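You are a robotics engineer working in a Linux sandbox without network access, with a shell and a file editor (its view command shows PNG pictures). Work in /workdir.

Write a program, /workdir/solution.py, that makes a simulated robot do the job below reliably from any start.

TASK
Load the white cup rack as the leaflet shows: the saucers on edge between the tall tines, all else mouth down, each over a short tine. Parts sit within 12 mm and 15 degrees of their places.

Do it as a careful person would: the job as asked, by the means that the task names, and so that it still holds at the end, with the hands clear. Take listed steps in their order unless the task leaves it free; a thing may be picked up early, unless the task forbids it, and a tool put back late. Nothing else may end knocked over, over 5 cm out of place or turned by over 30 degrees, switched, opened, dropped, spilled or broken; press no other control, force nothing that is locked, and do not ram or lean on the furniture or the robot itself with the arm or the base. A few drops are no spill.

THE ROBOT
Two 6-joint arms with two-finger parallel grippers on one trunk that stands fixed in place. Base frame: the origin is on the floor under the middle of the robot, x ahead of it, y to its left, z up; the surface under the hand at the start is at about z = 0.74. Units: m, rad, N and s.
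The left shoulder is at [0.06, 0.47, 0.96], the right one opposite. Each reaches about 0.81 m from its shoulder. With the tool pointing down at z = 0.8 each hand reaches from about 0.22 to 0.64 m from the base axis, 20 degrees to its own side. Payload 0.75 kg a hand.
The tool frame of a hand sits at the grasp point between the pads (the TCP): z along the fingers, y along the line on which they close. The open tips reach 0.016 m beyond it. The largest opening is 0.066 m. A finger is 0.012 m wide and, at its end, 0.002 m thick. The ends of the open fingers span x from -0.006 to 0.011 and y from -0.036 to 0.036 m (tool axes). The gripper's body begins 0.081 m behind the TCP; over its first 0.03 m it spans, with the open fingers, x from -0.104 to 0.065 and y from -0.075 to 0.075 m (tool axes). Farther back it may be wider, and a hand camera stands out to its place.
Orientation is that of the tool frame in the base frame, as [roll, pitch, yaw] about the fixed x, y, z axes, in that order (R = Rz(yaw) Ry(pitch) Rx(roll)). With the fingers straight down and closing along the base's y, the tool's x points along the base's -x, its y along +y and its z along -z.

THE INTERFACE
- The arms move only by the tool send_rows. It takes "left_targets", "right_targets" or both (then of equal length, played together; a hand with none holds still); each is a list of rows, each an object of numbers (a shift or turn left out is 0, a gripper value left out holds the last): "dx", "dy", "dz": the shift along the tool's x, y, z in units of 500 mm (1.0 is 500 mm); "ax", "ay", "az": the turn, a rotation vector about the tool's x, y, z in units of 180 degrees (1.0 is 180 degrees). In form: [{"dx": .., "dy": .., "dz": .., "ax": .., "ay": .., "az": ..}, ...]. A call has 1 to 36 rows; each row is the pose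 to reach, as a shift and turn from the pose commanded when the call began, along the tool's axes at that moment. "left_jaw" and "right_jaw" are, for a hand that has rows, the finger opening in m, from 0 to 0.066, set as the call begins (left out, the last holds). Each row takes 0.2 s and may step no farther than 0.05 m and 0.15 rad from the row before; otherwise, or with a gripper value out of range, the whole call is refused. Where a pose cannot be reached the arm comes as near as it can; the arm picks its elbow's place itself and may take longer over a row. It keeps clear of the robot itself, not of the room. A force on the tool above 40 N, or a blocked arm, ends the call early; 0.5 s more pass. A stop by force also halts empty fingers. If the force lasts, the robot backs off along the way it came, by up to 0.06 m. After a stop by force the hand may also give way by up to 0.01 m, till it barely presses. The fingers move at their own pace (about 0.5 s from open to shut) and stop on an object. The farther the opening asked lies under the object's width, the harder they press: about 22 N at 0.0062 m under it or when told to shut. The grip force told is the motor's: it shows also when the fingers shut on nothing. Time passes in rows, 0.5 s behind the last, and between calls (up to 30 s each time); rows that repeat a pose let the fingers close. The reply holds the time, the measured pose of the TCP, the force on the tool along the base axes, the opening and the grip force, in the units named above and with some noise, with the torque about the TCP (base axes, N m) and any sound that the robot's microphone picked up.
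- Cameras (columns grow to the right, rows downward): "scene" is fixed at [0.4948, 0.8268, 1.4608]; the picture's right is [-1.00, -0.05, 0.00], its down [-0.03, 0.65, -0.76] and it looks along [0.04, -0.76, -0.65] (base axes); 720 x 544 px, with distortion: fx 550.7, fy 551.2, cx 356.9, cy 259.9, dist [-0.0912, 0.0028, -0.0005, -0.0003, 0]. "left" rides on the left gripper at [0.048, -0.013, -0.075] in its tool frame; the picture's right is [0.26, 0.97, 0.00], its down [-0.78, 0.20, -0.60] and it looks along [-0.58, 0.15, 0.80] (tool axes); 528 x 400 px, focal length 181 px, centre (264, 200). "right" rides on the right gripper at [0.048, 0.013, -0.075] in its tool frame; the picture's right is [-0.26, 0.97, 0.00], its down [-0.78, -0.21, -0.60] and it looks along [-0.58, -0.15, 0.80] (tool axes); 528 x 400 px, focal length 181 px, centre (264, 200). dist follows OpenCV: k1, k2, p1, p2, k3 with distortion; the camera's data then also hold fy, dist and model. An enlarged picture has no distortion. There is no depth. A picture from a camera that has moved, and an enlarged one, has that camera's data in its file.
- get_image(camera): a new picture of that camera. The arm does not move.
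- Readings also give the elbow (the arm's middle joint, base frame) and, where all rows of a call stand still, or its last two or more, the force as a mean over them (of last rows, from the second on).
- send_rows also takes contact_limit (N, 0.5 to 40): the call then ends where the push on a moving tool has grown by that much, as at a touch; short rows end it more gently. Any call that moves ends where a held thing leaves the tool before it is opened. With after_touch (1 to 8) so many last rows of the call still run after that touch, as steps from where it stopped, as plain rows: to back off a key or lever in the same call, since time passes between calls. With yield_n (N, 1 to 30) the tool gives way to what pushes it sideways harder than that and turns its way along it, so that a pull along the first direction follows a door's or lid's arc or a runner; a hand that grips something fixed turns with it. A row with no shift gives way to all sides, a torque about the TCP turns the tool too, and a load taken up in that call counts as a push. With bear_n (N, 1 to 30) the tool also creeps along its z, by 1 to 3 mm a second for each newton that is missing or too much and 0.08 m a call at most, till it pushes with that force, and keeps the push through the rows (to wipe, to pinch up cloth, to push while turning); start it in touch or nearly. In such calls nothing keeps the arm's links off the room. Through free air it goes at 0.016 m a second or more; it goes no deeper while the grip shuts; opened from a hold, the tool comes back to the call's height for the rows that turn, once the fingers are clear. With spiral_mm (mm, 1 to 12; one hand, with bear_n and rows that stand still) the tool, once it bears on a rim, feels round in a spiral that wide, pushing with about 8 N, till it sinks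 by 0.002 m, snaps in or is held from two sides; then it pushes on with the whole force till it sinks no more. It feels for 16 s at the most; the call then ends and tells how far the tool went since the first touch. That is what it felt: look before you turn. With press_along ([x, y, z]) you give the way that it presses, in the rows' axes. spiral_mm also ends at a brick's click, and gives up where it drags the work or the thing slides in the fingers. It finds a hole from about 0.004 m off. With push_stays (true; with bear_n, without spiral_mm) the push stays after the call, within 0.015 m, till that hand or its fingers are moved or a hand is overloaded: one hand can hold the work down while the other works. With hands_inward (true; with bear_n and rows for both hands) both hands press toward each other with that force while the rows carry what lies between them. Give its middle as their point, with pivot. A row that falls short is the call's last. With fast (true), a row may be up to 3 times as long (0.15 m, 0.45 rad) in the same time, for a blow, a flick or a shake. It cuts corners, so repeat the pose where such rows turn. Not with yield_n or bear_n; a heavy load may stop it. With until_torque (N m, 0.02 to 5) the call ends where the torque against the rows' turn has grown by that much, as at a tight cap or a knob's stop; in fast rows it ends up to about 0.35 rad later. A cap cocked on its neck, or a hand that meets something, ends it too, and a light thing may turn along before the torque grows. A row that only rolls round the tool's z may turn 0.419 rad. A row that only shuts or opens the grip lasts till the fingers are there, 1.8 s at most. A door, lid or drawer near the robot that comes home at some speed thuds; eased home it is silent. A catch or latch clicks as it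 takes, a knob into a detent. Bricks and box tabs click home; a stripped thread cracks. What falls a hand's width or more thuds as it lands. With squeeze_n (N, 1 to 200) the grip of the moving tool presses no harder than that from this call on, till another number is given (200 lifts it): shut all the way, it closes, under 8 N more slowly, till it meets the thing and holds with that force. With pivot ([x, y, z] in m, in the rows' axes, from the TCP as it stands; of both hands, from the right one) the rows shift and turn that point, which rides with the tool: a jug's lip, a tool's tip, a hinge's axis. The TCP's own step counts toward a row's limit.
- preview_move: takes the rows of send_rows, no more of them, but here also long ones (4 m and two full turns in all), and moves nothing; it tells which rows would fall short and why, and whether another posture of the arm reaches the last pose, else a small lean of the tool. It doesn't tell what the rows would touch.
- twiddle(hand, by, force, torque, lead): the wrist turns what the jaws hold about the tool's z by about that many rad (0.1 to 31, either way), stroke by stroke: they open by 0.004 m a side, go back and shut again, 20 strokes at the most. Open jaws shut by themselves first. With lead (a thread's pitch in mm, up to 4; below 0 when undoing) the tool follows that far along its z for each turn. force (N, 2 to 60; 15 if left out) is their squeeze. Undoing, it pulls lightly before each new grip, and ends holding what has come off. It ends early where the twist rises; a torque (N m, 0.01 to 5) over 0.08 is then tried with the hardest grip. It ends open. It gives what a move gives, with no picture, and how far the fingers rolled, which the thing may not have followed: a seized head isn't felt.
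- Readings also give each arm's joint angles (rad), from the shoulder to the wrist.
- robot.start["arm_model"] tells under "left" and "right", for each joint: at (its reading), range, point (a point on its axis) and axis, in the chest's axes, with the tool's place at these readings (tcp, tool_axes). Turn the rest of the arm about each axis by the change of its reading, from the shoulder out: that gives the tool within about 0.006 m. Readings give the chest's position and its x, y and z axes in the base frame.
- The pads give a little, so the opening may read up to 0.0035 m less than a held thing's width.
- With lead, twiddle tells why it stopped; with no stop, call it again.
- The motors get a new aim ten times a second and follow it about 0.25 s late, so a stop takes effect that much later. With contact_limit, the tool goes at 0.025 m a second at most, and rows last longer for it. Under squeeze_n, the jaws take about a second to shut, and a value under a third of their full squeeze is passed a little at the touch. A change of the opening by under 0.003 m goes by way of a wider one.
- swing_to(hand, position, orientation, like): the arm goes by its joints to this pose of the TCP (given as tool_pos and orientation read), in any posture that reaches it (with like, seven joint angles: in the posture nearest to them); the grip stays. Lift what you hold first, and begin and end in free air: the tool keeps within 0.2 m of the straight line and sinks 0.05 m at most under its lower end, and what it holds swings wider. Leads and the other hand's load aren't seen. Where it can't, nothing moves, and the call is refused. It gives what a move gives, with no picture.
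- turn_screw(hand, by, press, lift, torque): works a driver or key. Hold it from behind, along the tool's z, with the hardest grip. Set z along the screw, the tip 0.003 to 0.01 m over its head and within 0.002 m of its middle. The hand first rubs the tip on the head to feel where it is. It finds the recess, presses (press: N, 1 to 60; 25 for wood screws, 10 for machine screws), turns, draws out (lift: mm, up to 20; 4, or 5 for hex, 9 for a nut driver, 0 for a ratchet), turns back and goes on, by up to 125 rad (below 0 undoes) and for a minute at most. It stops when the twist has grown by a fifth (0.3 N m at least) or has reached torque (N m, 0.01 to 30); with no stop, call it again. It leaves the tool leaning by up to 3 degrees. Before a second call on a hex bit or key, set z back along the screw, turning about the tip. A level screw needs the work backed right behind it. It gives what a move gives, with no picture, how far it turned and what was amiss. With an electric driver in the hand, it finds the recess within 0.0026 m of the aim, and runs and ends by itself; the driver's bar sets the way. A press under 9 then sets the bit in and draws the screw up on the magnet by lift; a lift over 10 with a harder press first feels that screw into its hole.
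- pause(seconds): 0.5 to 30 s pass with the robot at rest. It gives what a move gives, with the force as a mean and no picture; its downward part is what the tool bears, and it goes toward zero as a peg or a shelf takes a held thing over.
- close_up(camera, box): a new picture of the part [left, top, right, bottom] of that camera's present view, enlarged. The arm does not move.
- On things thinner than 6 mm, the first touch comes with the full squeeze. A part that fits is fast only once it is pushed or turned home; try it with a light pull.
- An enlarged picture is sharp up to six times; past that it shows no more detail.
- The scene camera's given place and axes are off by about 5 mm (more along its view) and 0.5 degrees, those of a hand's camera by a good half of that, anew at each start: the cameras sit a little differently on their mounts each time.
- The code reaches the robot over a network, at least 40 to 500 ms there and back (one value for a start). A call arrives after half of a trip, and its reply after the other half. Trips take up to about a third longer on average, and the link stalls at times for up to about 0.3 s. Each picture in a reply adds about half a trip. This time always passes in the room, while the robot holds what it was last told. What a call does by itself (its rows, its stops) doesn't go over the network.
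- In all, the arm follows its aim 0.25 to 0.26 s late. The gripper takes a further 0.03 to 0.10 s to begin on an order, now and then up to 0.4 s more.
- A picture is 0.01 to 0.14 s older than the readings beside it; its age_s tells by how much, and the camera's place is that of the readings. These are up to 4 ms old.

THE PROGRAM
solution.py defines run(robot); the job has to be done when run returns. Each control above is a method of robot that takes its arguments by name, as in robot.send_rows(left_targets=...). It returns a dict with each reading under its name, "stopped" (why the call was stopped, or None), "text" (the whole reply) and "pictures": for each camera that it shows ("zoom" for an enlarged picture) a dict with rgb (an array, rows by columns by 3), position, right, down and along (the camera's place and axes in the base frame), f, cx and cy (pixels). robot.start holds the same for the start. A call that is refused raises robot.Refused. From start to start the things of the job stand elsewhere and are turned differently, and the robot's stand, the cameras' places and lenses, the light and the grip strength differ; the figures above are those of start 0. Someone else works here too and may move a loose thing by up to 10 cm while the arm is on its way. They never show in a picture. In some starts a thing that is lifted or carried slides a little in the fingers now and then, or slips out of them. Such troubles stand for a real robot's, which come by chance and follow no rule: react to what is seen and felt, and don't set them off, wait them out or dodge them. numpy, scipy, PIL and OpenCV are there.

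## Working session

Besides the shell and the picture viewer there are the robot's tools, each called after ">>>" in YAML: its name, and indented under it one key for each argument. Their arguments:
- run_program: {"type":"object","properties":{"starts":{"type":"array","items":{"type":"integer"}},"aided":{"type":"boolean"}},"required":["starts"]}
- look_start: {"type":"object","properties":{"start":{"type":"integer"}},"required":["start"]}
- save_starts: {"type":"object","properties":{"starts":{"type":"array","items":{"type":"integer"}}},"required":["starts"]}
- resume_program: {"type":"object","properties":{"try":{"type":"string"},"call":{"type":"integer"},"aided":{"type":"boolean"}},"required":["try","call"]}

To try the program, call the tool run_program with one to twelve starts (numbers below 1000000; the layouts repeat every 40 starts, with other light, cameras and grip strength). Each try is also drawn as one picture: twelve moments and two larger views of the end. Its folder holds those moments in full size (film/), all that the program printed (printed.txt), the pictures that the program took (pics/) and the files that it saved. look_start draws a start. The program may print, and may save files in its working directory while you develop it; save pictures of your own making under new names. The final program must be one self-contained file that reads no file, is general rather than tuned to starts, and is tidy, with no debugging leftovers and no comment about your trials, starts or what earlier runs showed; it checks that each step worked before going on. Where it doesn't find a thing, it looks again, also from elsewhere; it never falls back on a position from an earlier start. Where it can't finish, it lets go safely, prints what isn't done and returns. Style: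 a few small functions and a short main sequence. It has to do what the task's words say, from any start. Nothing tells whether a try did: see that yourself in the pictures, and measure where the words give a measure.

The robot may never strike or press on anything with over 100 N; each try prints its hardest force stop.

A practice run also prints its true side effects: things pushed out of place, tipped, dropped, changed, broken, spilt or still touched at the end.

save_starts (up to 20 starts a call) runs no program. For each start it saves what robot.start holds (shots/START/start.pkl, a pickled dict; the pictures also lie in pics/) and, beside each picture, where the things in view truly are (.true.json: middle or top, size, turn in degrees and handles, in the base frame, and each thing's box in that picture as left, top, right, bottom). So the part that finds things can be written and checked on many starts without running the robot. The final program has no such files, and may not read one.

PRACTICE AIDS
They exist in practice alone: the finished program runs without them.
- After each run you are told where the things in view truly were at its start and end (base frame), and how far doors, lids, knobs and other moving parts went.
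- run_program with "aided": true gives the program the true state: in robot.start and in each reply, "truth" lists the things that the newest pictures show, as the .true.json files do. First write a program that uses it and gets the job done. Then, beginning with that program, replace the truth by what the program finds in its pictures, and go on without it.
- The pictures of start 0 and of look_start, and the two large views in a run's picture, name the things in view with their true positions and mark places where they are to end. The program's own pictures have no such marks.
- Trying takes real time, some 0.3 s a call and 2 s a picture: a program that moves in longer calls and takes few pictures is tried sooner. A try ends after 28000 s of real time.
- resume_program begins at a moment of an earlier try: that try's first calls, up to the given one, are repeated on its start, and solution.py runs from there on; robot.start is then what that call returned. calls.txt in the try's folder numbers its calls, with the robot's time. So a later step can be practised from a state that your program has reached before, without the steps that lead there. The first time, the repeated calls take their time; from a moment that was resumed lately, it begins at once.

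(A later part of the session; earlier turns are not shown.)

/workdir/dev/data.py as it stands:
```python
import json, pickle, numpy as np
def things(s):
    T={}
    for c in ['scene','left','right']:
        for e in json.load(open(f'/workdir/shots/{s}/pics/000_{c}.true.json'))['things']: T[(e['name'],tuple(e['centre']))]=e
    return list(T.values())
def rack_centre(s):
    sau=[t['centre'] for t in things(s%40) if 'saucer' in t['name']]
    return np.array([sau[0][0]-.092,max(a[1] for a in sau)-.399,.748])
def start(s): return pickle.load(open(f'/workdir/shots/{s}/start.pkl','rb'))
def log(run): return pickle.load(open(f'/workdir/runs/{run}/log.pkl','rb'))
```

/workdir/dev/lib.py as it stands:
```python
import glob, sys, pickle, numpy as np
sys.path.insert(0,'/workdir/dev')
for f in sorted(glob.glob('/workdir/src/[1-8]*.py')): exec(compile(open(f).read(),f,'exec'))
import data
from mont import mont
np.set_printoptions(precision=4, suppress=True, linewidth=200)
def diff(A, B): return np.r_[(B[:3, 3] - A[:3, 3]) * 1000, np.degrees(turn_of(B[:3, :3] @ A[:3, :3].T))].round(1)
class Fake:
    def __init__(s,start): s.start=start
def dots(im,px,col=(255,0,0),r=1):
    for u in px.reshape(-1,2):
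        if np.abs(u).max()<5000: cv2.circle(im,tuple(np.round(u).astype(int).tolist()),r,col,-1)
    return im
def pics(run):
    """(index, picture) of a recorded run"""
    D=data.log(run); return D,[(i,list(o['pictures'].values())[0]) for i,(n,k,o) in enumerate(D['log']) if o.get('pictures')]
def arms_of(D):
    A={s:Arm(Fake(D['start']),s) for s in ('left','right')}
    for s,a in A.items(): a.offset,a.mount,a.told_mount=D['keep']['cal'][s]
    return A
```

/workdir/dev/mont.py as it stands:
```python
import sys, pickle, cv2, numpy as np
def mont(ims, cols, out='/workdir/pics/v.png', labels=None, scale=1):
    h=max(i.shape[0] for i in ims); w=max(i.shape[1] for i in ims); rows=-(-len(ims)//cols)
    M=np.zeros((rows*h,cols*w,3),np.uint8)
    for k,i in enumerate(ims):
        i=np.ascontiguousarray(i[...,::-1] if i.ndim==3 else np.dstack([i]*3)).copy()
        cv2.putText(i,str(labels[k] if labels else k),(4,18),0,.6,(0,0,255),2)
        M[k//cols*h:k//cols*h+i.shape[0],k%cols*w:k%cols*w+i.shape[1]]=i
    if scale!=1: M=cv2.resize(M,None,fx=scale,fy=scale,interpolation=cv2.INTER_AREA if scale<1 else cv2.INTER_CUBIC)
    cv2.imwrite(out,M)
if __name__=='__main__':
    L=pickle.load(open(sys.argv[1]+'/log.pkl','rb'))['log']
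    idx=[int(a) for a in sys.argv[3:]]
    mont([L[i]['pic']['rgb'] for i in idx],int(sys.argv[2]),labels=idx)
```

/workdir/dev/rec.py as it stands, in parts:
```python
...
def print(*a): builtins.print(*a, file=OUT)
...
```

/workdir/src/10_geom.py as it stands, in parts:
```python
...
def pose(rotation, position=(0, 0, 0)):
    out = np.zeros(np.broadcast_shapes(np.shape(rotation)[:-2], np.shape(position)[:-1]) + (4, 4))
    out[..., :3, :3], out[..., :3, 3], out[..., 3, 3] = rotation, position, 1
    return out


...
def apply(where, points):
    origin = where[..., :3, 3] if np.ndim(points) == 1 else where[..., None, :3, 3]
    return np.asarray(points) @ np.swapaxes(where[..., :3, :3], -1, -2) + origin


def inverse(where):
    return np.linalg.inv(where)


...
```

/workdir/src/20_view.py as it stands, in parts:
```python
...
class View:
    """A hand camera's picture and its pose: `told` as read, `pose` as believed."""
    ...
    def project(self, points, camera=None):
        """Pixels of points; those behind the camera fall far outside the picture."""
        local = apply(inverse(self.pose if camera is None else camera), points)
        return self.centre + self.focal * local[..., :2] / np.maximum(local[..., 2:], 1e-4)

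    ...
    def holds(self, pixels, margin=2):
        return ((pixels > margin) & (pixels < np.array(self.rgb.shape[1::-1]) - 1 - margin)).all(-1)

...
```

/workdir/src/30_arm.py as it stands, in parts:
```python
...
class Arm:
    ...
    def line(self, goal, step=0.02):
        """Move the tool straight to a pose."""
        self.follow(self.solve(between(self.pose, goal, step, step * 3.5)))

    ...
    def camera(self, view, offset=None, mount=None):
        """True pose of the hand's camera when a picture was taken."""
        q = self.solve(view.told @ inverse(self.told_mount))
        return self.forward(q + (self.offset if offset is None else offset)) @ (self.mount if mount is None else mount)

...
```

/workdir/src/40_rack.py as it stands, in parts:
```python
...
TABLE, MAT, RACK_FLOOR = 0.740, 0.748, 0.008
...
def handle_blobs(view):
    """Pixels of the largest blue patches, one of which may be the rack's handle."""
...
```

```bash
cd /workdir
for s in 0 2 9 21 32 38; do echo == $s; head -c 420 runs/012_start$s/out.txt | tail -c 300; echo; tail -n 1 runs/012_start$s/out.txt | cut -c1-250; done; cd dev; python3 -c "
from lib import *
for s in (0,2,9,32,38,21):
    D=data.log('012_start%d'%s)
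    for i,(n,k,o) in enumerate(D['log']):
        notes=[l for l in o['text'].split('\n') if not l.startswith(('left_','right_','chest','t:'))]
        if n=='send_rows' and notes:
            print(s,i,notes,[ (sd,np.delete(o[sd+'_joint angles'],2),o[sd+'_tool_pos'],o[sd+'_force']) for sd in ('left','right') if abs(o[sd+'_tool_pos'][0]-.3)>.03 or abs(abs(o[sd+'_tool_pos'][1])-.47)>.04])
" | cut -c1-330
```

```text
== 0
 1.3 2.  1.4 1.6 1.7 1.7 1.4 1.  1.6 2.1 1.  1.6 0.7 0.7 0.9 0.8 1.3 2.1 1.3 1.2 1.1 1. ]
time 188.23396348953247 141.2 57 [0.532  0.044  0.7477] [ 0.      0.     -0.0105]
[ 0.95  0.16 -0.2  -0.63 -1.73  2.33] [-0.7  2.4 -5.9 -0.3  0.2  0.1]
[-0.19  0.32 -0.09 -1.49  1.02 -0.47] [-0.8  2.9  0.5 -0.3

== 2
1 1.1 1.2 1.7 1.5 2.2 1.1 2.6 0.6 2.9 1.2 1.2 1.2 2.1 1.1 0.6 1.8 1.8 0.9 1.1 0.5 0.9 1.4 1.3]
time 248.8239607810974 159.7 57 [ 0.5276 -0.1019  0.7479] [0.     0.     0.0039]
[-0.76  0.09 -0.24  2.19  1.71 -1.13] [ 1.8 -1.5  1.1 -0.5  0.2  0.1]
[-0.57 -0.16  0.51  1.09 -0.25  0.19] [ 0.3  1.6 -2.6 

== 9
]
[0.4 1.3 1.4 0.5 0.7 0.4 1.4 0.6 0.7 1.  1.2 0.4 1.2 1.8 1.1 1.7 0.7 0.3 1.1 2.  0.8 0.8 0.6 1. ]
time 225.85868573188782 147.4 56 [0.4309 0.0025 0.7488] [0.     0.     0.0068]
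[-0.85 -0.06 -0.07  1.53  0.57 -0.64] [-3.1  0.5  5.9 -0.1 -0.   0. ]
[-0.42  0.01  0.29  1.15 -0.64 -2.9 ] [ 0.7  0.9 -5

== 21
^^^^^
  File "solution.py", line 554, in run
    t = time.time(); rack = calibrate(arms); keep_cal(arms, rack)
                            ~~~~~~~~~^^^^^^
  File "solution.py", line 486, in calibrate
    rack = find_rack(arm)
  File "solution.py", line 479, in find_rack
    raise Trouble("the rack w

== 32
0.6 1.2 1.6 1.  1.1 1.5 1.1 0.3 0.2 0.7 2.1 1.1 0.6 1.2 1.1 0.6 3.6 1.9 0.7 0.5 1.5]
time 222.90211367607117 158.7 57 [ 0.4351 -0.0471  0.7499] [0.     0.     0.0066]
[-0.63 -0.11 -0.18  0.91  0.03 -4.71] [ 1.8  0.  -6.1 -0.   0.3  0.3]
[ 0.03 -0.1   0.06  1.27 -2.16 -3.52] [ 4.8  3.1 -0.2 -0.2  0.2

== 38
2.9 1.3 1.  1.8 2.7 1.5 1.6 1.4 0.5 0.7 0.9 0.8 0.7 0.9 1.1 0.6 2.3 0.8 0.5 0.6 0.7]
time 221.9005720615387 165.9 57 [ 0.4852 -0.0019  0.7493] [ 0.      0.     -0.0032]
[-1.14 -0.21 -0.36  4.21 -1.5  -1.14] [ 0.6 -0.6 -1.7 -0.1  0.1  0.1]
[ 0.38  0.3  -0.32 -2.07  0.06 -1.31] [ 1.8 -0.3  0.1 -0.   0

0 0 ["left joints allow a turn about the tool's z of: [2.967, -2.967]"] [('right', array([0.937, 0.445, 1.22 , 0.   , 1.489, 0.934]), [0.3436, -0.0844, 0.9768], [-0.9, -1.7, -2.0])]
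0 1 ["right joints allow a turn about the tool's z of: [2.967, -2.967]"] []
0 2 ["left joints allow a turn about the tool's z of: [3.84, -2.094]"] [('left', array([ 0.82 ,  0.274,  1.11 , -0.003,  1.738,  0.82 ]), [0.3589, 0.1508, 1.0887], [-10.8, 11.9, -9.1])]
0 4 ["left joints allow a turn about the tool's z of: [0.175, -5.76]"] [('left', array([ 0.07 , -0.401,  2.468,  1.133,  0.836, -2.827]), [0.3393, 0.3159, 0.9976], [11.2, -0.1, 0.7])]
0 6 ["left joints allow a turn about the tool's z of: [0.698, -5.411]"] [('left', array([ 1.522,  0.637,  0.908, -0.749,  1.728, -2.363]), [0.2183, -0.0216, 1.0281], [0.2, 14.0, -4.0])]
0 8 ["left joints allow a turn about the tool's z of: [1.047, -4.887]"] [('left', array([ 0.503,  0.733,  0.499,  0.358,  1.789, -1.876]), [0.5073, 0.1461, 1.0558], [-22.1, 11.6, -11.1])]
0 10 ["left joints allow a turn about the tool's z of: [1.047, -4.887]"] [('left', array([-0.065,  0.304,  1.595,  0.887,  1.405, -1.866]), [0.4907, 0.3447, 1.0033], [15.4, 0.6, -0.6])]
0 12 ["left joints allow a turn about the tool's z of: [2.967, -2.967]"] [('left', array([ 0.749,  0.22 ,  1.346,  0.014,  1.22 , -0.038]), [0.4193, 0.1323, 1.0546], [4.8, -3.0, -1.9])]
0 14 ["left joints allow a turn about the tool's z of: [2.967, -2.967]"] [('left', array([ 1.098, -0.66 ,  2.632, -0.918,  0.426,  0.028]), [0.249, 0.244, 0.9991], [5.0, -8.4, 3.0])]
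0 16 ["left joints allow a turn about the tool's z of: [3.84, -2.269]"] [('left', array([ 1.635, -0.133,  2.208, -1.059,  1.101,  0.784]), [0.1945, 0.1417, 1.0003], [1.7, 9.6, -1.8])]
0 18 ["left joints allow a turn about the tool's z of: [4.538, -1.571]"] [('left', array([ 0.583, -0.524,  2.368,  0.391,  0.649,  1.473]), [0.2964, 0.2591, 1.0175], [8.1, -5.7, 3.3])]
0 19 ["left joints allow a turn about the tool's z of: [4.538, -1.396]"] [('left', array([ 0.522, -0.55 ,  2.381,  0.478,  0.623,  1.515]), [0.3059, 0.2669, 1.0285], [7.1, -5.3, 3.3])]
0 21 ["left joints allow a turn about the tool's z of: [4.887, -1.047]"] [('left', array([0.037, 0.681, 0.845, 0.785, 1.791, 1.864]), [0.5517, 0.3139, 1.0294], [-23.2, -0.4, -5.6])]
0 23 ["left joints allow a turn about the tool's z of: [5.411, -0.524]"] [('left', array([0.068, 0.024, 1.798, 0.799, 1.248, 2.475]), [0.4356, 0.3081, 1.0399], [13.5, -0.5, 1.8])]
0 25 ["left joints allow a turn about the tool's z of: [5.76, -0.349]"] [('left', array([ 0.941, -0.049,  1.834, -0.22 ,  0.888,  2.724]), [0.34, 0.1437, 1.0244], [8.0, -9.3, 0.9])]
0 27 ["left joints allow a turn about the tool's z of: [5.76, -0.175]"] [('left', array([ 1.443,  0.517,  0.979, -0.658,  1.691,  2.794]), [0.2424, 0.0025, 1.0561], [-1.0, 13.4, -4.6])]
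0 29 ["left joints allow a turn about the tool's z of: [2.967, -2.967]"] []
0 30 ["right joints allow a turn about the tool's z of: [2.094, -3.84]"] [('right', array([ 0.817,  0.264,  1.114, -0.002,  1.738,  0.815]), [0.3585, -0.1526, 1.0918], [-12.4, -16.0, -12.0])]
0 32 ["right joints allow a turn about the tool's z of: [5.76, -0.175]"] [('right', array([ 0.173,  0.822,  0.745,  0.916,  1.644, -2.763]), [0.5707, -0.2207, 1.0002], [-30.4, -5.0, -5.3])]
0 34 ["right joints allow a turn about the tool's z of: [5.585, -0.524]"] [('right', array([ 0.576, -0.255,  2.342,  1.183,  0.422, -2.569]), [0.3424, -0.1961, 1.0], [14.5, 6.3, 1.2])]
0 36 ["right joints allow a turn about the tool's z of: [5.236, -0.698]"] [('right', array([ 0.227,  0.229,  1.688,  0.96 ,  1.122, -2.251]), [0.4699, -0.224, 1.01], [-16.5, -1.9, -3.5])]
0 38 ["right joints allow a turn about the tool's z of: [4.538, -1.396]"] [('right', array([ 1.573,  0.71 ,  0.82 , -0.813,  1.587, -1.587]), [0.2042, 0.0734, 1.0234], [1.6, -29.5, -6.1])]
0 40 ["right joints allow a turn about the tool's z of: [4.538, -1.396]"] [('right', array([ 0.806,  0.112,  1.733,  0.223,  0.649, -1.522]), [0.3886, -0.0888, 1.0142], [11.6, 13.7, 2.0])]
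0 42 ["right joints allow a turn about the tool's z of: [4.189, -1.745]"] [('right', array([ 1.499,  0.211,  1.602, -0.833,  1.11 , -1.18 ]), [0.225, -0.0112, 1.0305], [0.2, -12.2, -3.0])]
0 44 ["right joints allow a turn about the tool's z of: [2.618, -3.491]"] [('right', array([ 1.299, -0.211,  2.304, -1.197,  0.527,  0.436]), [0.2539, -0.1223, 0.9986], [2.6, 14.5, 0.1])]
0 46 ["right joints allow a turn about the tool's z of: [1.92, -4.014]"] [('right', array([0.827, 0.41 , 1.103, 0.075, 1.216, 1.058]), [0.424, -0.0527, 1.0462], [-16.6, -15.7, -9.3])]
0 48 ["right joints allow a turn about the tool's z of: [0.873, -5.061]"] [('right', array([ 1.161,  0.154,  1.724, -0.545,  0.761,  2.082]), [0.3225, -0.0466, 1.0003], [9.0, 16.2, 1.2])]
0 50 ["right joints allow a turn about the tool's z of: [0.873, -5.061]"] [('right', array([0.251, 0.84 , 0.55 , 0.808, 1.735, 2.112]), [0.5579, -0.1952, 1.0303], [-22.0, -5.3, -4.9])]
0 52 ["right joints allow a turn about the tool's z of: [0.698, -5.236]"] [('right', array([ 1.623,  0.541,  1.248, -0.901,  1.415,  2.306]), [0.1883, 0.0393, 0.9951], [-0.2, 23.4, -0.2])]
0 54 ["right joints allow a turn about the tool's z of: [0.349, -5.76]"] [('right', array([ 0.646, -0.195,  2.107,  0.635,  0.562,  2.724]), [0.3526, -0.1707, 1.029], [9.4, 9.4, 0.1])]
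0 56 ["right joints allow a turn about the tool's z of: [2.967, -2.967]"] []
0 57 ["left joints allow a turn about the tool's z of: [2.793, -3.142]"] [('left', array([-0.129, -0.208,  1.719,  0.021,  1.646, -0.154]), [0.3508, 0.5035, 1.0841], [-10.3, -2.4, -7.6])]
0 59 ["left joints allow a turn about the tool's z of: [2.793, -3.142]"] [('left', array([-0.099,  0.105,  1.503,  0.065,  1.21 , -0.131]), [0.5131, 0.5034, 1.0523], [-13.1, -0.7, -4.4])]
0 61 ["left joints allow a turn about the tool's z of: [3.491, -2.443]"] [('left', array([ 0.513,  0.229,  1.325, -0.162,  1.304,  0.515]), [0.4952, 0.2605, 1.055], [-12.8, 8.6, -6.9])]
0 63 ["left joints allow a turn about the tool's z of: [3.491, -2.443]"] [('left', array([0.613, 0.038, 1.438, 0.019, 1.682, 0.588]), [0.3574, 0.256, 1.0861], [11.9, -8.4, 4.5])]
0 65 ["left joints allow a turn about the tool's z of: [2.967, -2.967]"] [('left', array([-0.068,  0.25 ,  1.672,  0.168,  1.11 , -0.03 ]), [0.4978, 0.4702, 0.9367], [-3.4, 0.4, 3.0])]
0 67 ["left joints allow a turn about the tool's z of: [2.967, -2.967]"] [('left', array([-0.464,  0.738,  1.004,  0.583,  1.805,  0.017]), [0.5267, 0.5843, 0.939], [-15.2, -7.9, 0.3])]
0 69 ["left joints allow a turn about the tool's z of: [2.967, -2.967]"] [('left', array([-0.005,  0.628,  0.93 ,  0.019,  1.436, -0.033]), [0.6133, 0.4689, 0.9731], [-8.6, 0.9, -1.2])]
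0 71 ["left joints allow a turn about the tool's z of: [3.316, -2.793]"] [('left', array([ 0.356,  0.258,  1.801, -0.843,  0.78 ,  0.267]), [0.5471, 0.4012, 0.9452], [0.7, -0.3, 5.5])]
0 73 ["left joints allow a turn about the tool's z of: [3.316, -2.793]"] [('left', array([ 0.36 ,  0.098,  1.803, -0.834,  0.777,  0.269]), [0.5426, 0.3989, 1.0201], [5.8, -2.4, -5.5])]
0 74 ["left joints allow a turn about the tool's z of: [2.967, -2.967]"] []
0 75 ["right joints allow a turn about the tool's z of: [3.142, -2.793]"] [('right', array([-0.115, -0.223,  1.735,  0.049,  1.585, -0.112]), [0.3594, -0.4948, 1.084], [-12.8, 1.9, -8.0])]
0 77 ["right joints allow a turn about the tool's z of: [3.142, -2.967]"] [('right', array([-0.089,  0.084,  1.517,  0.087,  1.157, -0.094]), [0.5193, -0.4948, 1.0605], [-16.4, 0.2, -6.2])]
0 79 ["right joints allow a turn about the tool's z of: [2.443, -3.491]"] [('right', array([ 0.532,  0.225,  1.311, -0.152,  1.269,  0.564]), [0.4974, -0.2451, 1.0638], [-15.3, -10.4, -7.4])]
0 81 ["right joints allow a turn about the tool's z of: [2.269, -3.665]"] [('right', array([0.635, 0.021, 1.456, 0.035, 1.625, 0.641]), [0.3558, -0.2435, 1.0874], [14.8, 10.9, 7.2])]
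0 83 ["right joints allow a turn about the tool's z of: [2.967, -2.967]"] [('right', array([0.426, 0.791, 0.723, 0.017, 1.236, 0.042]), [0.6334, -0.2057, 0.9615], [-1.2, 0.0, 3.7])]
0 85 ["right joints allow a turn about the tool's z of: [2.618, -3.316]"] [('right', array([ 0.864,  0.792,  0.829, -0.712,  1.377,  0.351]), [0.5379, -0.1079, 0.9635], [-1.1, -1.4, 5.1])]
0 87 ["right joints allow a turn about the tool's z of: [3.142, -2.967]"] [('right', array([ 0.37 ,  0.817,  0.663, -0.206,  1.143, -0.089]), [0.6859, -0.2669, 0.9795], [-12.5, -5.1, 0.1])]
0 89 ["right joints allow a turn about the tool's z of: [3.491, -2.443]"] [('right', array([-0.051,  0.815,  0.846,  0.661,  1.066, -0.518]), [0.7062, -0.3952, 0.9488], [-8.9, 0.4, 2.6])]
0 91 ["right joints allow a turn about the tool's z of: [2.967, -2.967]"] [('right', array([0.436, 0.649, 0.969, 0.026, 1.339, 0.051]), [0.5696, -0.2262, 0.9526], [-24.6, -11.9, -5.3])]
0 93 ["right joints allow a turn about the tool's z of: [2.967, -2.967]"] [('right', array([-0.009,  0.881,  0.618,  0.654,  1.703,  0.028]), [0.6144, -0.3543, 0.9683], [-33.8, -1.0, -6.3])]
0 95 ["right joints allow a turn about the tool's z of: [2.967, -2.967]"] [('right', array([0.028, 0.653, 1.002, 0.037, 1.295, 0.033]), [0.6262, -0.4472, 0.9413], [-12.8, -1.9, 0.5])]
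0 97 ["right joints allow a turn about the tool's z of: [2.967, -2.967]", 'the right forearm leant on something, up to 35 N', 'hardest press of base, trunk or arm so far: 31 N', 'stops so far: 1, the hardest at 40 N', 'stopped in row 12 (right hand): the force on the tool passed its limit at 40 N (the readings are from after the
2 0 ["left joints allow a turn about the tool's z of: [2.967, -2.967]"] [('right', array([0.714, 0.154, 1.524, 0.002, 1.475, 0.712]), [0.3629, -0.2074, 1.0156], [-3.2, -1.2, -1.8])]
2 1 ["right joints allow a turn about the tool's z of: [2.967, -2.967]"] []
2 2 ["left joints allow a turn about the tool's z of: [3.84, -2.094]"] [('left', array([0.81 , 0.258, 1.122, 0.003, 1.735, 0.81 ]), [0.3589, 0.1555, 1.0923], [-13.7, 15.2, -12.0])]
2 4 ["left joints allow a turn about the tool's z of: [0.524, -5.411]"] [('left', array([ 0.635, -0.113,  2.182,  1.108,  0.38 , -2.459]), [0.3714, 0.1578, 1.0038], [10.4, -9.0, 0.1])]
2 6 ["left joints allow a turn about the tool's z of: [0.873, -5.236]"] [('left', array([ 1.518,  0.798,  0.653, -0.791,  1.559, -2.203]), [0.232, -0.0952, 1.0241], [-0.5, 32.3, -8.7])]
2 8 ["left joints allow a turn about the tool's z of: [0.873, -5.061]"] [('left', array([ 0.293,  0.36 ,  1.496,  0.939,  1.105, -2.149]), [0.5023, 0.1857, 1.0091], [19.3, -6.3, 1.0])]
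2 10 ["left joints allow a turn about the tool's z of: [1.222, -4.887]"] [('left', array([ 0.913,  0.592,  0.81 ,  0.009,  1.272, -1.808]), [0.4269, -0.008, 1.0482], [-16.4, 22.8, -12.0])]
2 12 ["left joints allow a turn about the tool's z of: [3.142, -2.793]"] [('left', array([ 0.953,  0.311,  1.405, -0.131,  0.819,  0.223]), [0.3997, 0.0251, 1.0218], [13.3, -16.9, 3.3])]
2 14 ["left joints allow a turn about the tool's z of: [3.316, -2.618]"] [('left', array([ 1.239, -0.073,  2.14 , -1.14 ,  0.487,  0.342]), [0.2829, 0.0835, 1.0027], [5.8, -14.4, 0.2])]
2 16 ["left joints allow a turn about the tool's z of: [3.316, -2.618]"] [('left', array([0.351, 0.738, 0.661, 0.695, 1.564, 0.368]), [0.5504, 0.1536, 1.0417], [-29.3, 10.9, -10.2])]
2 18 ["left joints allow a turn about the tool's z of: [3.491, -2.443]"] [('left', array([ 1.536,  0.349,  1.559, -1.002,  1.112,  0.567]), [0.2282, -0.0175, 1.0018], [0.0, -19.0, 0.8])]
2 20 ["left joints allow a turn about the tool's z of: [5.061, -0.873]"] [('left', array([0.496, 0.295, 1.487, 0.627, 1.093, 2.04 ]), [0.4478, 0.1418, 1.0066], [3.3, -2.1, -5.7])]
2 21 ["left joints allow a turn about the tool's z of: [5.236, -0.698]"] [('left', array([0.384, 0.291, 1.477, 0.805, 1.093, 2.213]), [0.4794, 0.1631, 1.0327], [-0.3, -0.8, -6.9])]
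2 23 ["left joints allow a turn about the tool's z of: [5.411, -0.524]"] [('left', array([ 1.314,  0.648,  0.93 , -0.623,  1.311,  2.421]), [0.3163, -0.0611, 1.0045], [-5.3, 22.4, -5.3])]
2 25 ["left joints allow a turn about the tool's z of: [5.76, -0.349]"] [('left', array([0.66 , 0.585, 0.918, 0.396, 1.264, 2.717]), [0.4787, 0.0521, 1.0264], [3.8, -2.8, -4.0])]
2 27 ["left joints allow a turn about the tool's z of: [5.76, -0.175]"] [('left', array([ 0.693, -0.051,  1.932,  0.572,  0.572,  2.82 ]), [0.3779, 0.1299, 1.0331], [13.0, -9.4, 2.9])]
2 29 ["left joints allow a turn about the tool's z of: [2.967, -2.967]"] []
2 30 ["right joints allow a turn about the tool's z of: [2.094, -3.84]"] [('right', array([ 0.82 ,  0.267,  1.114, -0.003,  1.735,  0.822]), [0.3582, -0.1512, 1.0907], [-13.2, -13.9, -11.3])]
2 32 ["right joints allow a turn about the tool's z of: [5.411, -0.524]"] [('right', array([-0.178,  0.258,  1.667,  0.892,  1.426, -2.491]), [0.4808, -0.3896, 1.0046], [17.4, -4.0, -0.2])]
2 34 ["right joints allow a turn about the tool's z of: [5.411, -0.524]"] [('right', array([ 1.489, -0.084,  1.979, -0.82 ,  1.185, -2.424]), [0.2238, -0.133, 1.025], [1.5, 15.2, 1.9])]
2 36 ["right joints allow a turn about the tool's z of: [4.887, -1.047]"] [('right', array([ 0.415,  0.618,  0.7  ,  0.358,  1.731, -1.99 ]), [0.5152, -0.1938, 1.0581], [-26.2, -10.9, -12.8])]
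< truncated lines 117-227 >
...'s z of: [2.967, -2.967]"] [('left', array([0.36 , 0.017, 1.967, 0.009, 0.979, 0.026]), [0.4102, 0.3369, 0.9414], [-4.7, 1.2, 1.2])]
32 67 ["left joints allow a turn about the tool's z of: [3.142, -2.793]"] [('left', array([-0.422,  0.014,  2.159,  0.712,  1.218,  0.194]), [0.3725, 0.476, 0.9334], [-3.2, -1.6, 2.1])]
32 69 ["left joints allow a turn about the tool's z of: [3.142, -2.967]"] [('left', array([0.044, 0.614, 1.018, 0.258, 1.595, 0.089]), [0.562, 0.3969, 0.9602], [-15.0, 2.1, -2.3])]
32 71 ["left joints allow a turn about the tool's z of: [2.618, -3.316]"] [('left', array([ 0.496,  0.66 ,  0.93 , -0.311,  1.648, -0.349]), [0.5393, 0.2797, 0.9659], [-6.0, 4.2, 0.6])]
32 73 ["left joints allow a turn about the tool's z of: [2.618, -3.316]"] [('left', array([ 0.497,  0.497,  0.925, -0.307,  1.656, -0.354]), [0.5314, 0.2824, 1.05], [11.4, -6.1, 0.6])]
32 74 ["left joints allow a turn about the tool's z of: [3.142, -2.967]"] []
32 75 ["right joints allow a turn about the tool's z of: [2.967, -2.967]"] [('right', array([-0.119, -0.208,  1.719, -0.007,  1.651, -0.056]), [0.3498, -0.5058, 1.0838], [-10.3, 2.3, -7.6])]
32 77 ["right joints allow a turn about the tool's z of: [2.967, -2.967]"] [('right', array([-0.084,  0.099,  1.51 ,  0.028,  1.206, -0.023]), [0.5118, -0.5023, 1.0516], [-13.2, 0.5, -5.3])]
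32 79 ["right joints allow a turn about the tool's z of: [2.443, -3.665]"] [('right', array([ 0.532,  0.229,  1.321, -0.199,  1.314,  0.625]), [0.4933, -0.2592, 1.0566], [-12.6, -9.7, -6.4])]
32 81 ["right joints allow a turn about the tool's z of: [2.269, -3.665]"] [('right', array([ 0.627,  0.028,  1.456, -0.014,  1.679,  0.693]), [0.3555, -0.2596, 1.0845], [13.9, 7.7, 5.3])]
32 83 ["right joints allow a turn about the tool's z of: [2.793, -3.142]"] [('right', array([-0.281, -0.182,  2.22 , -0.028,  0.969,  0.175]), [0.3462, -0.5573, 0.9329], [-0.2, 1.7, 5.4])]
32 85 ["right joints allow a turn about the tool's z of: [3.142, -2.793]", 'stops so far: 1, the hardest at 40 N', 'stopped in row 12 (right hand): the force on the tool passed its limit at 40 N (the readings are from after the stop); the commanded pose is now the measured one'] [('right', array([-0.595,  0.126,  1.641,  0.271, 
38 0 ["left joints allow a turn about the tool's z of: [2.967, -2.967]"] [('right', array([0.74 , 0.255, 1.388, 0.   , 1.513, 0.737]), [0.3773, -0.1803, 1.014], [1.8, 1.8, 2.3])]
38 1 ["right joints allow a turn about the tool's z of: [2.967, -2.967]"] []
38 2 ["left joints allow a turn about the tool's z of: [3.84, -2.094]"] [('left', array([0.815, 0.267, 1.121, 0.002, 1.731, 0.819]), [0.3589, 0.1523, 1.0886], [-10.9, 12.2, -9.4])]
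38 4 ["left joints allow a turn about the tool's z of: [0.175, -5.76]"] [('left', array([ 0.197, -0.475,  2.527,  1.136,  0.742, -2.737]), [0.3164, 0.2941, 0.9967], [10.4, -1.4, 0.8])]
38 6 ["left joints allow a turn about the tool's z of: [0.524, -5.411]"] [('left', array([-0.017,  0.129,  1.836,  0.934,  1.276, -2.435]), [0.4473, 0.3231, 1.0069], [-12.3, -1.8, -2.3])]
38 8 ["left joints allow a turn about the tool's z of: [0.524, -5.411]"] [('left', array([ 1.592,  0.126,  1.702, -0.796,  1.304, -2.4  ]), [0.1891, 0.0637, 1.0299], [2.2, 11.9, -3.4])]
38 10 ["left joints allow a turn about the tool's z of: [0.698, -5.411]"] [('left', array([ 0.035,  0.737,  0.853,  0.855,  1.768, -2.349]), [0.5583, 0.3044, 1.0083], [-24.0, -0.5, -4.6])]
38 12 ["left joints allow a turn about the tool's z of: [0.873, -5.061]"] [('left', array([ 1.314,  0.696,  0.731, -0.536,  1.688, -2.04 ]), [0.2942, -0.0229, 1.0221], [3.0, -10.3, 0.1])]
38 14 ["left joints allow a turn about the tool's z of: [2.967, -2.967]"] [('left', array([ 0.824,  0.234,  1.325, -0.012,  1.236,  0.045]), [0.3981, 0.108, 1.0541], [9.6, -12.3, 2.3])]
38 16 ["left joints allow a turn about the tool's z of: [3.316, -2.793]"] [('left', array([ 1.295, -0.593,  2.592, -1.052,  0.569,  0.271]), [0.2277, 0.2203, 0.9997], [2.1, -10.2, 2.8])]
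38 18 ["left joints allow a turn about the tool's z of: [3.84, -2.094]"] [('left', array([0.787, 0.773, 0.572, 0.016, 1.679, 0.92 ]), [0.4586, 0.065, 1.0021], [-4.1, 3.9, 1.3])]
38 20 ["left joints allow a turn about the tool's z of: [5.411, -0.698]"] [('left', array([0.105, 0.497, 1.127, 0.757, 1.634, 2.363]), [0.5177, 0.284, 1.0352], [20.6, -3.0, 1.8])]
38 22 ["left joints allow a turn about the tool's z of: [5.411, -0.524]"] [('left', array([ 0.342, -0.438,  2.321,  0.791,  0.778,  2.403]), [0.3251, 0.2695, 1.027], [10.1, -2.1, 3.8])]
38 24 ["left joints allow a turn about the tool's z of: [5.585, -0.349]"] [('left', array([ 1.47 ,  0.063,  1.649, -0.668,  1.293,  2.637]), [0.2197, 0.076, 1.0566], [1.0, 12.0, -4.4])]
38 26 ["left joints allow a turn about the tool's z of: [5.76, -0.175]"] [('left', array([ 1.491,  0.607,  0.826, -0.663,  1.768,  2.787]), [0.2207, -0.0183, 1.0553], [-0.5, 22.5, -7.7])]
38 28 ["left joints allow a turn about the tool's z of: [2.967, -2.967]"] []
38 29 ["right joints allow a turn about the tool's z of: [2.094, -3.84]"] [('right', array([ 0.819,  0.276,  1.101, -0.002,  1.742,  0.817]), [0.3597, -0.1509, 1.0903], [-10.9, -13.7, -10.1])]
38 31 ["right joints allow a turn about the tool's z of: [4.538, -1.396]"] [('right', array([ 1.183,  0.6  ,  0.756, -0.358,  1.728, -1.524]), [0.3204, -0.0135, 1.0504], [-8.0, -22.0, -9.7])]
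38 32 ["right joints allow a turn about the tool's z of: [5.585, -0.349]"] [('right', array([ 1.346,  0.754,  0.607, -0.511,  1.724, -2.564]), [0.2762, 0.0426, 1.0256], [-5.3, -25.4, -7.5])]
38 34 ["right joints allow a turn about the tool's z of: [5.585, -0.524]"] [('right', array([ 0.436, -0.511,  2.539,  1.098,  0.557, -2.557]), [0.2972, -0.2559, 1.0003], [10.2, 4.3, 1.6])]
38 36 ["right joints allow a turn about the tool's z of: [4.887, -1.222]"] [('right', array([ 0.086,  0.162,  1.787,  0.927,  1.253, -1.834]), [0.4474, -0.2843, 1.0069], [-13.0, 0.2, -2.9])]
38 38 ["right joints allow a turn about the tool's z of: [4.712, -1.222]"] [('right', array([ 0.127,  0.815,  0.709,  0.852,  1.791, -1.723]), [0.5585, -0.2585, 1.006], [-27.1, -2.6, -5.8])]
38 40 ["right joints allow a turn about the tool's z of: [4.189, -1.92]"] [('right', array([ 0.726, -0.061,  1.904,  0.312,  0.721, -1.134]), [0.363, -0.1472, 1.0215], [11.4, 7.9, 1.9])]
38 42 ["right joints allow a turn about the tool's z of: [4.014, -1.92]"] [('right', array([ 1.627,  0.03 ,  1.843, -0.859,  1.168, -1.044]), [0.1768, -0.0687, 1.0304], [2.3, -12.5, -3.2])]
38 44 ["right joints allow a turn about the tool's z of: [2.793, -3.142]"] [('right', array([ 0.913,  0.276,  1.258, -0.044,  1.257,  0.134]), [0.3771, -0.0738, 1.0559], [-11.0, -12.5, -6.7])]
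38 46 ["right joints allow a turn about the tool's z of: [2.618, -3.491]"] [('right', array([ 1.447, -0.464,  2.513, -1.141,  0.661,  0.457]), [0.2081, -0.1843, 0.9992], [2.4, 11.1, 2.4])]
38 48 ["right joints allow a turn about the tool's z of: [0.698, -5.236]"] [('right', array([ 1.414,  0.805,  0.6  , -0.632,  1.784,  2.194]), [0.2576, 0.0432, 1.012], [-4.2, -25.5, -7.5])]
38 50 ["right joints allow a turn about the tool's z of: [0.524, -5.411]"] [('right', array([0.195, 0.421, 1.225, 0.757, 1.552, 2.414]), [0.4935, -0.2444, 1.0419], [20.6, 4.3, 3.1])]
38 52 ["right joints allow a turn about the tool's z of: [0.349, -5.585]"] [('right', array([ 1.541,  0.19 ,  1.501, -0.674,  1.358,  2.674]), [0.195, -0.0373, 1.0505], [0.7, 18.1, 3.8])]
38 54 ["right joints allow a turn about the tool's z of: [0.349, -5.585]"] [('right', array([ 0.565, -0.45 ,  2.321,  0.658,  0.642,  2.658]), [0.3029, -0.2288, 1.0301], [8.9, 6.6, 2.2])]
38 56 ["right joints allow a turn about the tool's z of: [2.967, -2.967]"] []
38 57 ["left joints allow a turn about the tool's z of: [2.967, -3.142]"] [('left', array([-0.098, -0.206,  1.726, -0.061,  1.642, -0.099]), [0.35, 0.5107, 1.0814], [-9.2, -2.2, -6.7])]
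38 59 ["left joints allow a turn about the tool's z of: [2.967, -3.142]"] [('left', array([-0.068,  0.098,  1.513, -0.021,  1.203, -0.075]), [0.5115, 0.505, 1.0517], [-12.8, -0.5, -3.7])]
38 61 ["left joints allow a turn about the tool's z of: [3.491, -2.443]"] [('left', array([ 0.552,  0.239,  1.319, -0.25 ,  1.307,  0.581]), [0.4966, 0.2576, 1.0548], [-8.7, 5.8, -2.9])]
38 63 ["left joints allow a turn about the tool's z of: [3.665, -2.269]"] [('left', array([ 0.649,  0.031,  1.468, -0.063,  1.665,  0.653]), [0.3574, 0.2601, 1.0804], [11.3, -7.1, 3.5])]
38 65 ["left joints allow a turn about the tool's z of: [2.967, -2.967]"] [('left', array([ 0.38 , -0.089,  2.124, -0.304,  0.824,  0.003]), [0.4102, 0.3765, 0.9436], [0.5, 0.1, 5.0])]
38 67 ["left joints allow a turn about the tool's z of: [2.967, -2.967]"] [('left', array([ 0.824,  0.496,  1.347, -0.63 ,  1.682, -0.01 ]), [0.4308, 0.2415, 0.9662], [-0.6, -0.4, 4.5])]
38 69 ["left joints allow a turn about the tool's z of: [2.967, -2.967]"] [('left', array([-0.009,  0.255,  1.585,  0.166,  1.031,  0.024]), [0.5369, 0.4455, 0.9653], [1.2, 0.1, 5.6])]
38 71 ["left joints allow a turn about the tool's z of: [2.967, -2.967]"] [('left', array([ 0.433,  0.812,  0.682, -0.503,  1.765,  0.007]), [0.5831, 0.3324, 0.972], [4.0, -2.5, 5.1])]
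38 73 ["left joints allow a turn about the tool's z of: [2.967, -2.967]"] [('left', array([ 0.431,  0.644,  0.689, -0.494,  1.759,  0.003]), [0.5745, 0.3358, 1.058], [22.0, -10.5, 7.1])]
38 74 ["left joints allow a turn about the tool's z of: [2.967, -2.967]"] []
38 75 ["right joints allow a turn about the tool's z of: [3.142, -2.967]"] [('right', array([-0.122, -0.216,  1.726,  0.052,  1.611, -0.093]), [0.3564, -0.4957, 1.0844], [-10.5, 2.5, -6.7])]
38 77 ["right joints allow a turn about the tool's z of: [3.142, -2.967]"] [('right', array([-0.093,  0.096,  1.501,  0.091,  1.182, -0.068]), [0.5184, -0.496, 1.059], [-14.9, 0.2, -4.8])]
38 79 ["right joints allow a turn about the tool's z of: [2.443, -3.491]"] [('right', array([ 0.529,  0.225,  1.321, -0.143,  1.278,  0.586]), [0.4949, -0.2476, 1.0587], [-10.8, -7.2, -4.7])]
38 81 ["right joints allow a turn about the tool's z of: [2.269, -3.665]"] [('right', array([0.621, 0.024, 1.449, 0.042, 1.648, 0.653]), [0.3559, -0.2482, 1.0883], [12.9, 8.4, 5.0])]
38 83 ["right joints allow a turn about the tool's z of: [2.967, -2.967]"] [('right', array([-0.155,  0.82 ,  0.541,  0.19 ,  1.635,  0.017]), [0.6404, -0.5235, 0.989], [-28.7, 5.3, -9.1])]
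38 85 ["right joints allow a turn about the tool's z of: [2.793, -3.316]"] [('right', array([ 0.319,  0.55 ,  1.182, -0.527,  1.257,  0.253]), [0.6014, -0.3915, 0.9645], [1.1, 0.4, 4.8])]
38 87 ["right joints allow a turn about the tool's z of: [2.967, -2.967]"] []
38 89 ["right joints allow a turn about the tool's z of: [3.142, -2.967]", 'stops so far: 1, the hardest at 47 N', 'stopped in row 16 (right hand): the force on the tool passed its limit at 47 N (the readings are from after the stop); the commanded pose is now the measured one'] [('right', array([-0.609, -0.195,  2.044,  0.386, 
21 0 ["left joints allow a turn about the tool's z of: [2.967, -2.967]"] [('right', array([0.887, 0.195, 1.485, 0.002, 1.47 , 0.883]), [0.3209, -0.1496, 1.0098], [-1.2, -1.6, -1.0])]
21 1 ["right joints allow a turn about the tool's z of: [2.967, -2.967]"] []
21 2 ["left joints allow a turn about the tool's z of: [3.84, -2.094]"] [('left', array([0.813, 0.264, 1.126, 0.002, 1.731, 0.812]), [0.3591, 0.1541, 1.0888], [-12.7, 14.4, -11.5])]
21 4 ["left joints allow a turn about the tool's z of: [3.491, -2.443]"] [('left', array([0.564, 0.356, 1.093, 0.007, 1.669, 0.565]), [0.4507, 0.2214, 1.0575], [-17.8, 10.3, -10.0])]
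21 6 ["left joints allow a turn about the tool's z of: [4.014, -1.92]"] [('left', array([1.051, 0.443, 0.948, 0.   , 1.73 , 1.051]), [0.2997, 0.0518, 1.0592], [-10.4, 21.1, -12.2])]
21 8 ["left joints allow a turn about the tool's z of: [0.175, -5.76]"] [('left', array([ 0.489,  0.812,  0.593,  0.672,  1.784, -2.761]), [0.4777, 0.1097, 1.0155], [-23.1, 12.8, -6.8])]
21 10 ["left joints allow a turn about the tool's z of: [0.524, -5.585]"] [('left', array([ 1.707, -0.11 ,  2.   , -0.822,  1.07 , -2.555]), [0.1373, 0.0914, 1.0273], [-1.1, -14.3, 3.0])]
21 12 ["left joints allow a turn about the tool's z of: [0.524, -5.411]"] [('left', array([ 1.241,  0.621,  0.686, -0.236,  1.682, -2.471]), [0.2792, -0.0269, 1.0555], [-10.1, 28.1, -12.9])]
21 14 ["left joints allow a turn about the tool's z of: [1.396, -4.538]"] [('left', array([ 0.71 , -0.583,  2.532,  0.778,  0.442, -1.543]), [0.2549, 0.2232, 1.0089], [11.0, -4.7, 4.0])]
21 16 ["left joints allow a turn about the tool's z of: [1.745, -4.363]"] [('left', array([ 0.162,  0.087,  1.925,  0.967,  1.215, -1.316]), [0.404, 0.257, 0.9993], [-13.6, 0.6, -3.4])]
21 18 ["left joints allow a turn about the tool's z of: [3.316, -2.618]"] [('left', array([ 1.077,  0.264,  1.274, -0.098,  1.269,  0.307]), [0.314, 0.0372, 1.0565], [-8.7, 16.8, -9.5])]
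21 20 ["left joints allow a turn about the tool's z of: [4.189, -1.745]"] [('left', array([ 1.81 ,  0.723,  0.883, -0.857,  1.77 ,  1.243]), [0.0862, -0.0495, 1.0077], [6.8, 26.0, -4.2])]
21 22 ["left joints allow a turn about the tool's z of: [4.363, -1.571]"] [('left', array([0.239, 0.442, 1.295, 0.803, 1.555, 1.34 ]), [0.4713, 0.2222, 1.0194], [18.3, -4.6, 1.3])]
21 24 ["left joints allow a turn about the tool's z of: [4.887, -1.222]"] [('left', array([ 1.414, -0.569,  2.557, -0.953,  0.534,  1.826]), [0.1883, 0.1905, 0.9998], [2.4, -11.4, 3.6])]
21 26 ["left joints allow a turn about the tool's z of: [4.887, -1.222]"] [('left', array([ 1.836,  0.021,  1.977, -0.948,  1.203,  1.85 ]), [0.1118, 0.0835, 1.006], [5.1, 12.1, -3.0])]
21 28 ["left joints allow a turn about the tool's z of: [5.76, -0.175]"] [('left', array([ 0.433, -0.23 ,  2.079,  0.787,  0.976,  2.723]), [0.332, 0.2153, 1.0402], [9.5, -5.3, 1.9])]
21 30 ["left joints allow a turn about the tool's z of: [5.76, -0.175]"] [('left', array([0.836, 0.689, 0.536, 0.225, 1.791, 2.745]), [0.3912, 0.0384, 1.0624], [-14.5, 17.6, -10.6])]
21 32 ["left joints allow a turn about the tool's z of: [2.967, -2.967]"] []
21 33 ["right joints allow a turn about the tool's z of: [2.094, -3.84]"] [('right', array([0.817, 0.272, 1.11 , 0.   , 1.738, 0.822]), [0.3593, -0.1513, 1.0895], [-12.5, -13.3, -11.0])]
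21 35 ["right joints allow a turn about the tool's z of: [2.443, -3.491]"] [('right', array([0.565, 0.354, 1.087, 0.   , 1.677, 0.564]), [0.4502, -0.2229, 1.0602], [-16.5, -10.3, -7.6])]
21 37 ["right joints allow a turn about the tool's z of: [1.92, -4.014]"] [('right', array([ 1.052,  0.447,  0.939, -0.007,  1.737,  1.054]), [0.3001, -0.0516, 1.0605], [-11.0, -20.4, -11.8])]
21 39 ["right joints allow a turn about the tool's z of: [2.793, -3.142]"] [('right', array([ 0.185, -0.01 ,  1.267,  0.021,  1.878,  0.188]), [0.397, -0.4031, 1.1533], [9.7, 3.0, 4.4])]
```

```bash
cd /workdir/dev
python3 -c "
from lib import *
ims=[]
for s in (0,2,9,32,38):
    D=data.log('012_start%d'%s); n,k,o=D['log'][-1]
    print(s,[l[:60] for l in o['text'].split('\n') if 'leant' in l or 'stopped' in l or 'against' in l], np.delete(o['right_joint angles'],2).round(2),o['right_tool_pos'],o['right_elbow'],o['right_force'])
D,P=pics('012_start21'); ims=[p['rgb'] for i,p in P[:3]+P[-4:-2]]
ims.append(cv2.resize(cv2.imread(sorted(glob.glob('../runs/012_start38/film/*'))[-1])[...,::-1],(528,400)))
mont(ims,3)
v=View(P[0][1]); print([(len(b),np.median(v.rgb[b[:,1],b[:,0]],0)) for b in handle_blobs(v)])
"; ls ../runs/012_start38/film
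```

```text
0 ['the right forearm leant on something, up to 35 N', 'stopped in row 12 (right hand): the force on the tool passed'] [-0.26  0.75  0.65  0.56  1.64  0.02] [0.6273, -0.5088, 1.0199] [0.2985, -0.5345, 1.137] [25.7, -5.4, 7.7]
2 ['stopped in row 4 (right hand): the force on the tool passed '] [-0.36  0.87  0.61  0.48  1.28  0.21] [0.6892, -0.6115, 0.9744] [0.3088, -0.5621, 1.107] [5.3, -3.5, 6.4]
9 ['stopped in row 13 (right hand): the force on the tool passed'] [-0.58 -0.24  2.02  0.2   1.45 -0.05] [0.3017, -0.5805, 1.0093] [0.0486, -0.4626, 1.2662] [10.3, -5.6, 5.7]
32 ['stopped in row 12 (right hand): the force on the tool passed'] [-0.6   0.13  1.64  0.27  1.59 -0.12] [0.38, -0.6223, 1.0036] [0.1419, -0.5244, 1.2493] [7.1, -2.0, 5.5]
38 ['stopped in row 16 (right hand): the force on the tool passed'] [-0.61 -0.2   2.04  0.39  1.39 -0.09] [0.3268, -0.566, 0.9985] [0.0602, -0.469, 1.2646] [3.2, -2.0, 2.4]
[(162, array([ 65., 115., 188.]))]
00_0s.png
01_20s.png
02_37s.png
03_51s.png
04_68s.png
05_87s.png
06_119s.png
07_138s.png
08_160s.png
09_209s.png
10_238s.png
11_260s.png
```

View /workdir/pics/v.png

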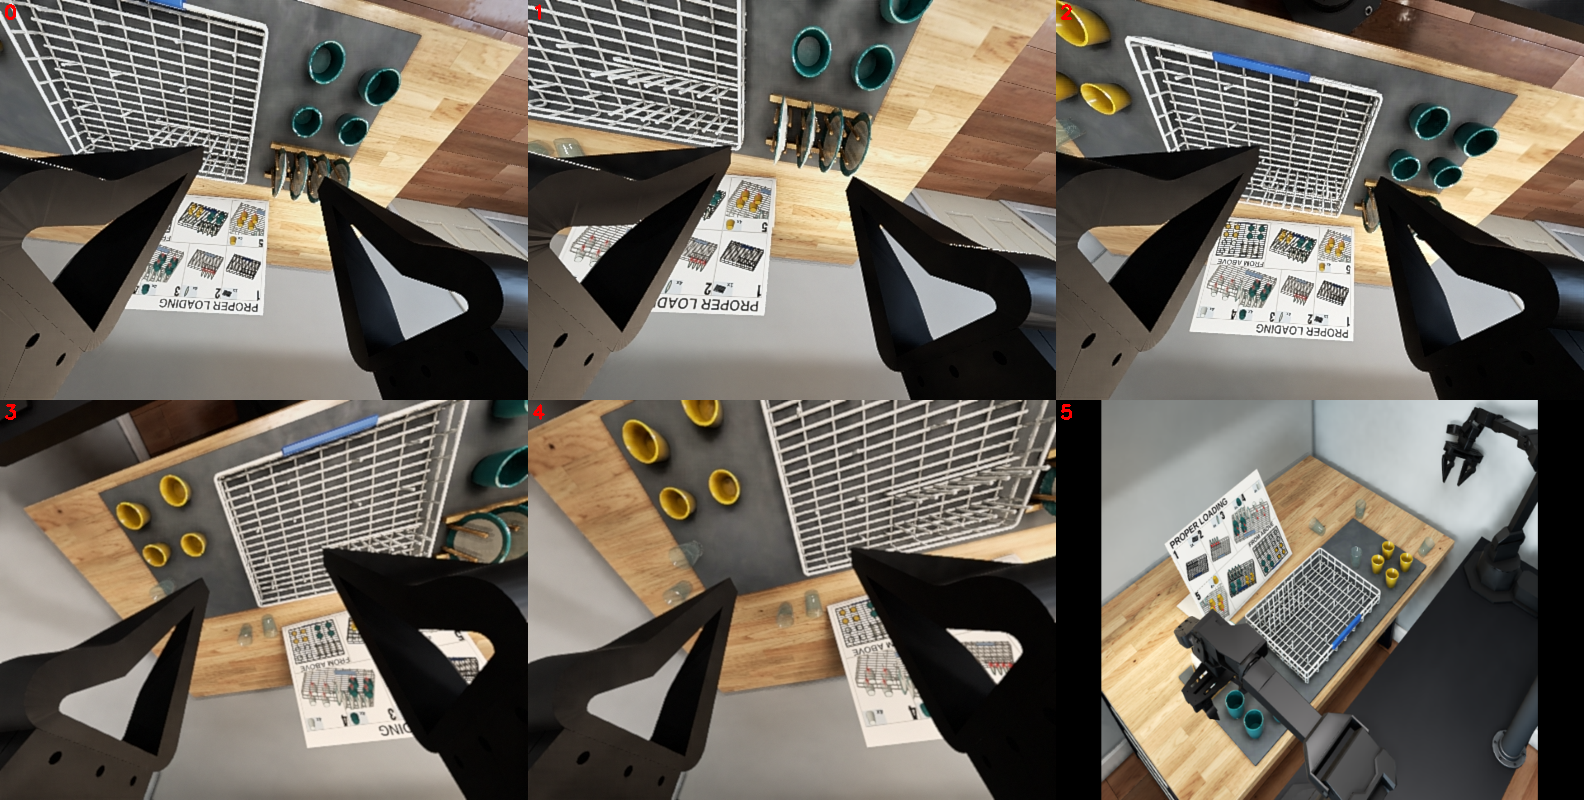

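```bash
cd /workdir/dev; cat >> lib.py <<'E'
def views_of(run):
    """D, arms, list of (side, tag, calibrated view)"""
    D=data.log(run); A=arms_of(D); out=[]
    for i,(side,tag) in D['keep']['tags'].items():
        v=View(list(D['log'][i][2]['pictures'].values())[0]); v.pose=A[side].camera(v); out.append((side,tag,v))
    return D,A,out
def fix_of(D):
    s=[t['centre'] for t in D['start']['truth'] if 'saucer' in t['name']]
    return D['keep']['rack']@inverse(pose(np.eye(3),[s[0][0]-.090,max(t[1] for t in s)-.399,MAT]))
E
cat > t13.py <<'E'
from lib import *
ims=[]
for s in (0,2,9,13,24,32):
    D,A,V=views_of('012_start%d'%s); rack=D['keep']['rack']
    xs=np.arange(.6,-.3,-.002); ys=np.arange(.1,-.9,-.002)
    G=np.stack(np.broadcast_arrays(xs[:,None],ys[None],-.008),-1)
    im=np.zeros(G.shape[:2]+(3,),np.uint8)
    for side,tag,v in V:
        if side=='right' and tag=='survey':
            px=v.project(apply(rack,G)).astype(np.float32); w=cv2.remap(v.rgb,px,None,cv2.INTER_LINEAR)
            ok=v.holds(px)&((px[...,1]<140)|((im.sum(2)==0)&(px[...,1]<300))); im[ok]=w[ok]
    for y in np.arange(-.8,0,.1): cv2.line(im,(int((.1-y)/.002),0),(int((.1-y)/.002),999),(255,0,0) if abs(y+.6)<.01 else (0,200,0),1)
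    ims.append(im); print(s,rack[:2,3])
mont(ims,3,labels=[0,2,9,13,24,32])
E
python3 t13.py
```

```text
0 [0.532 0.044]
2 [ 0.5276 -0.1019]
9 [0.4309 0.0025]
13 [ 0.477  -0.0475]
24 [ 0.5781 -0.0064]
32 [ 0.4351 -0.0471]
```

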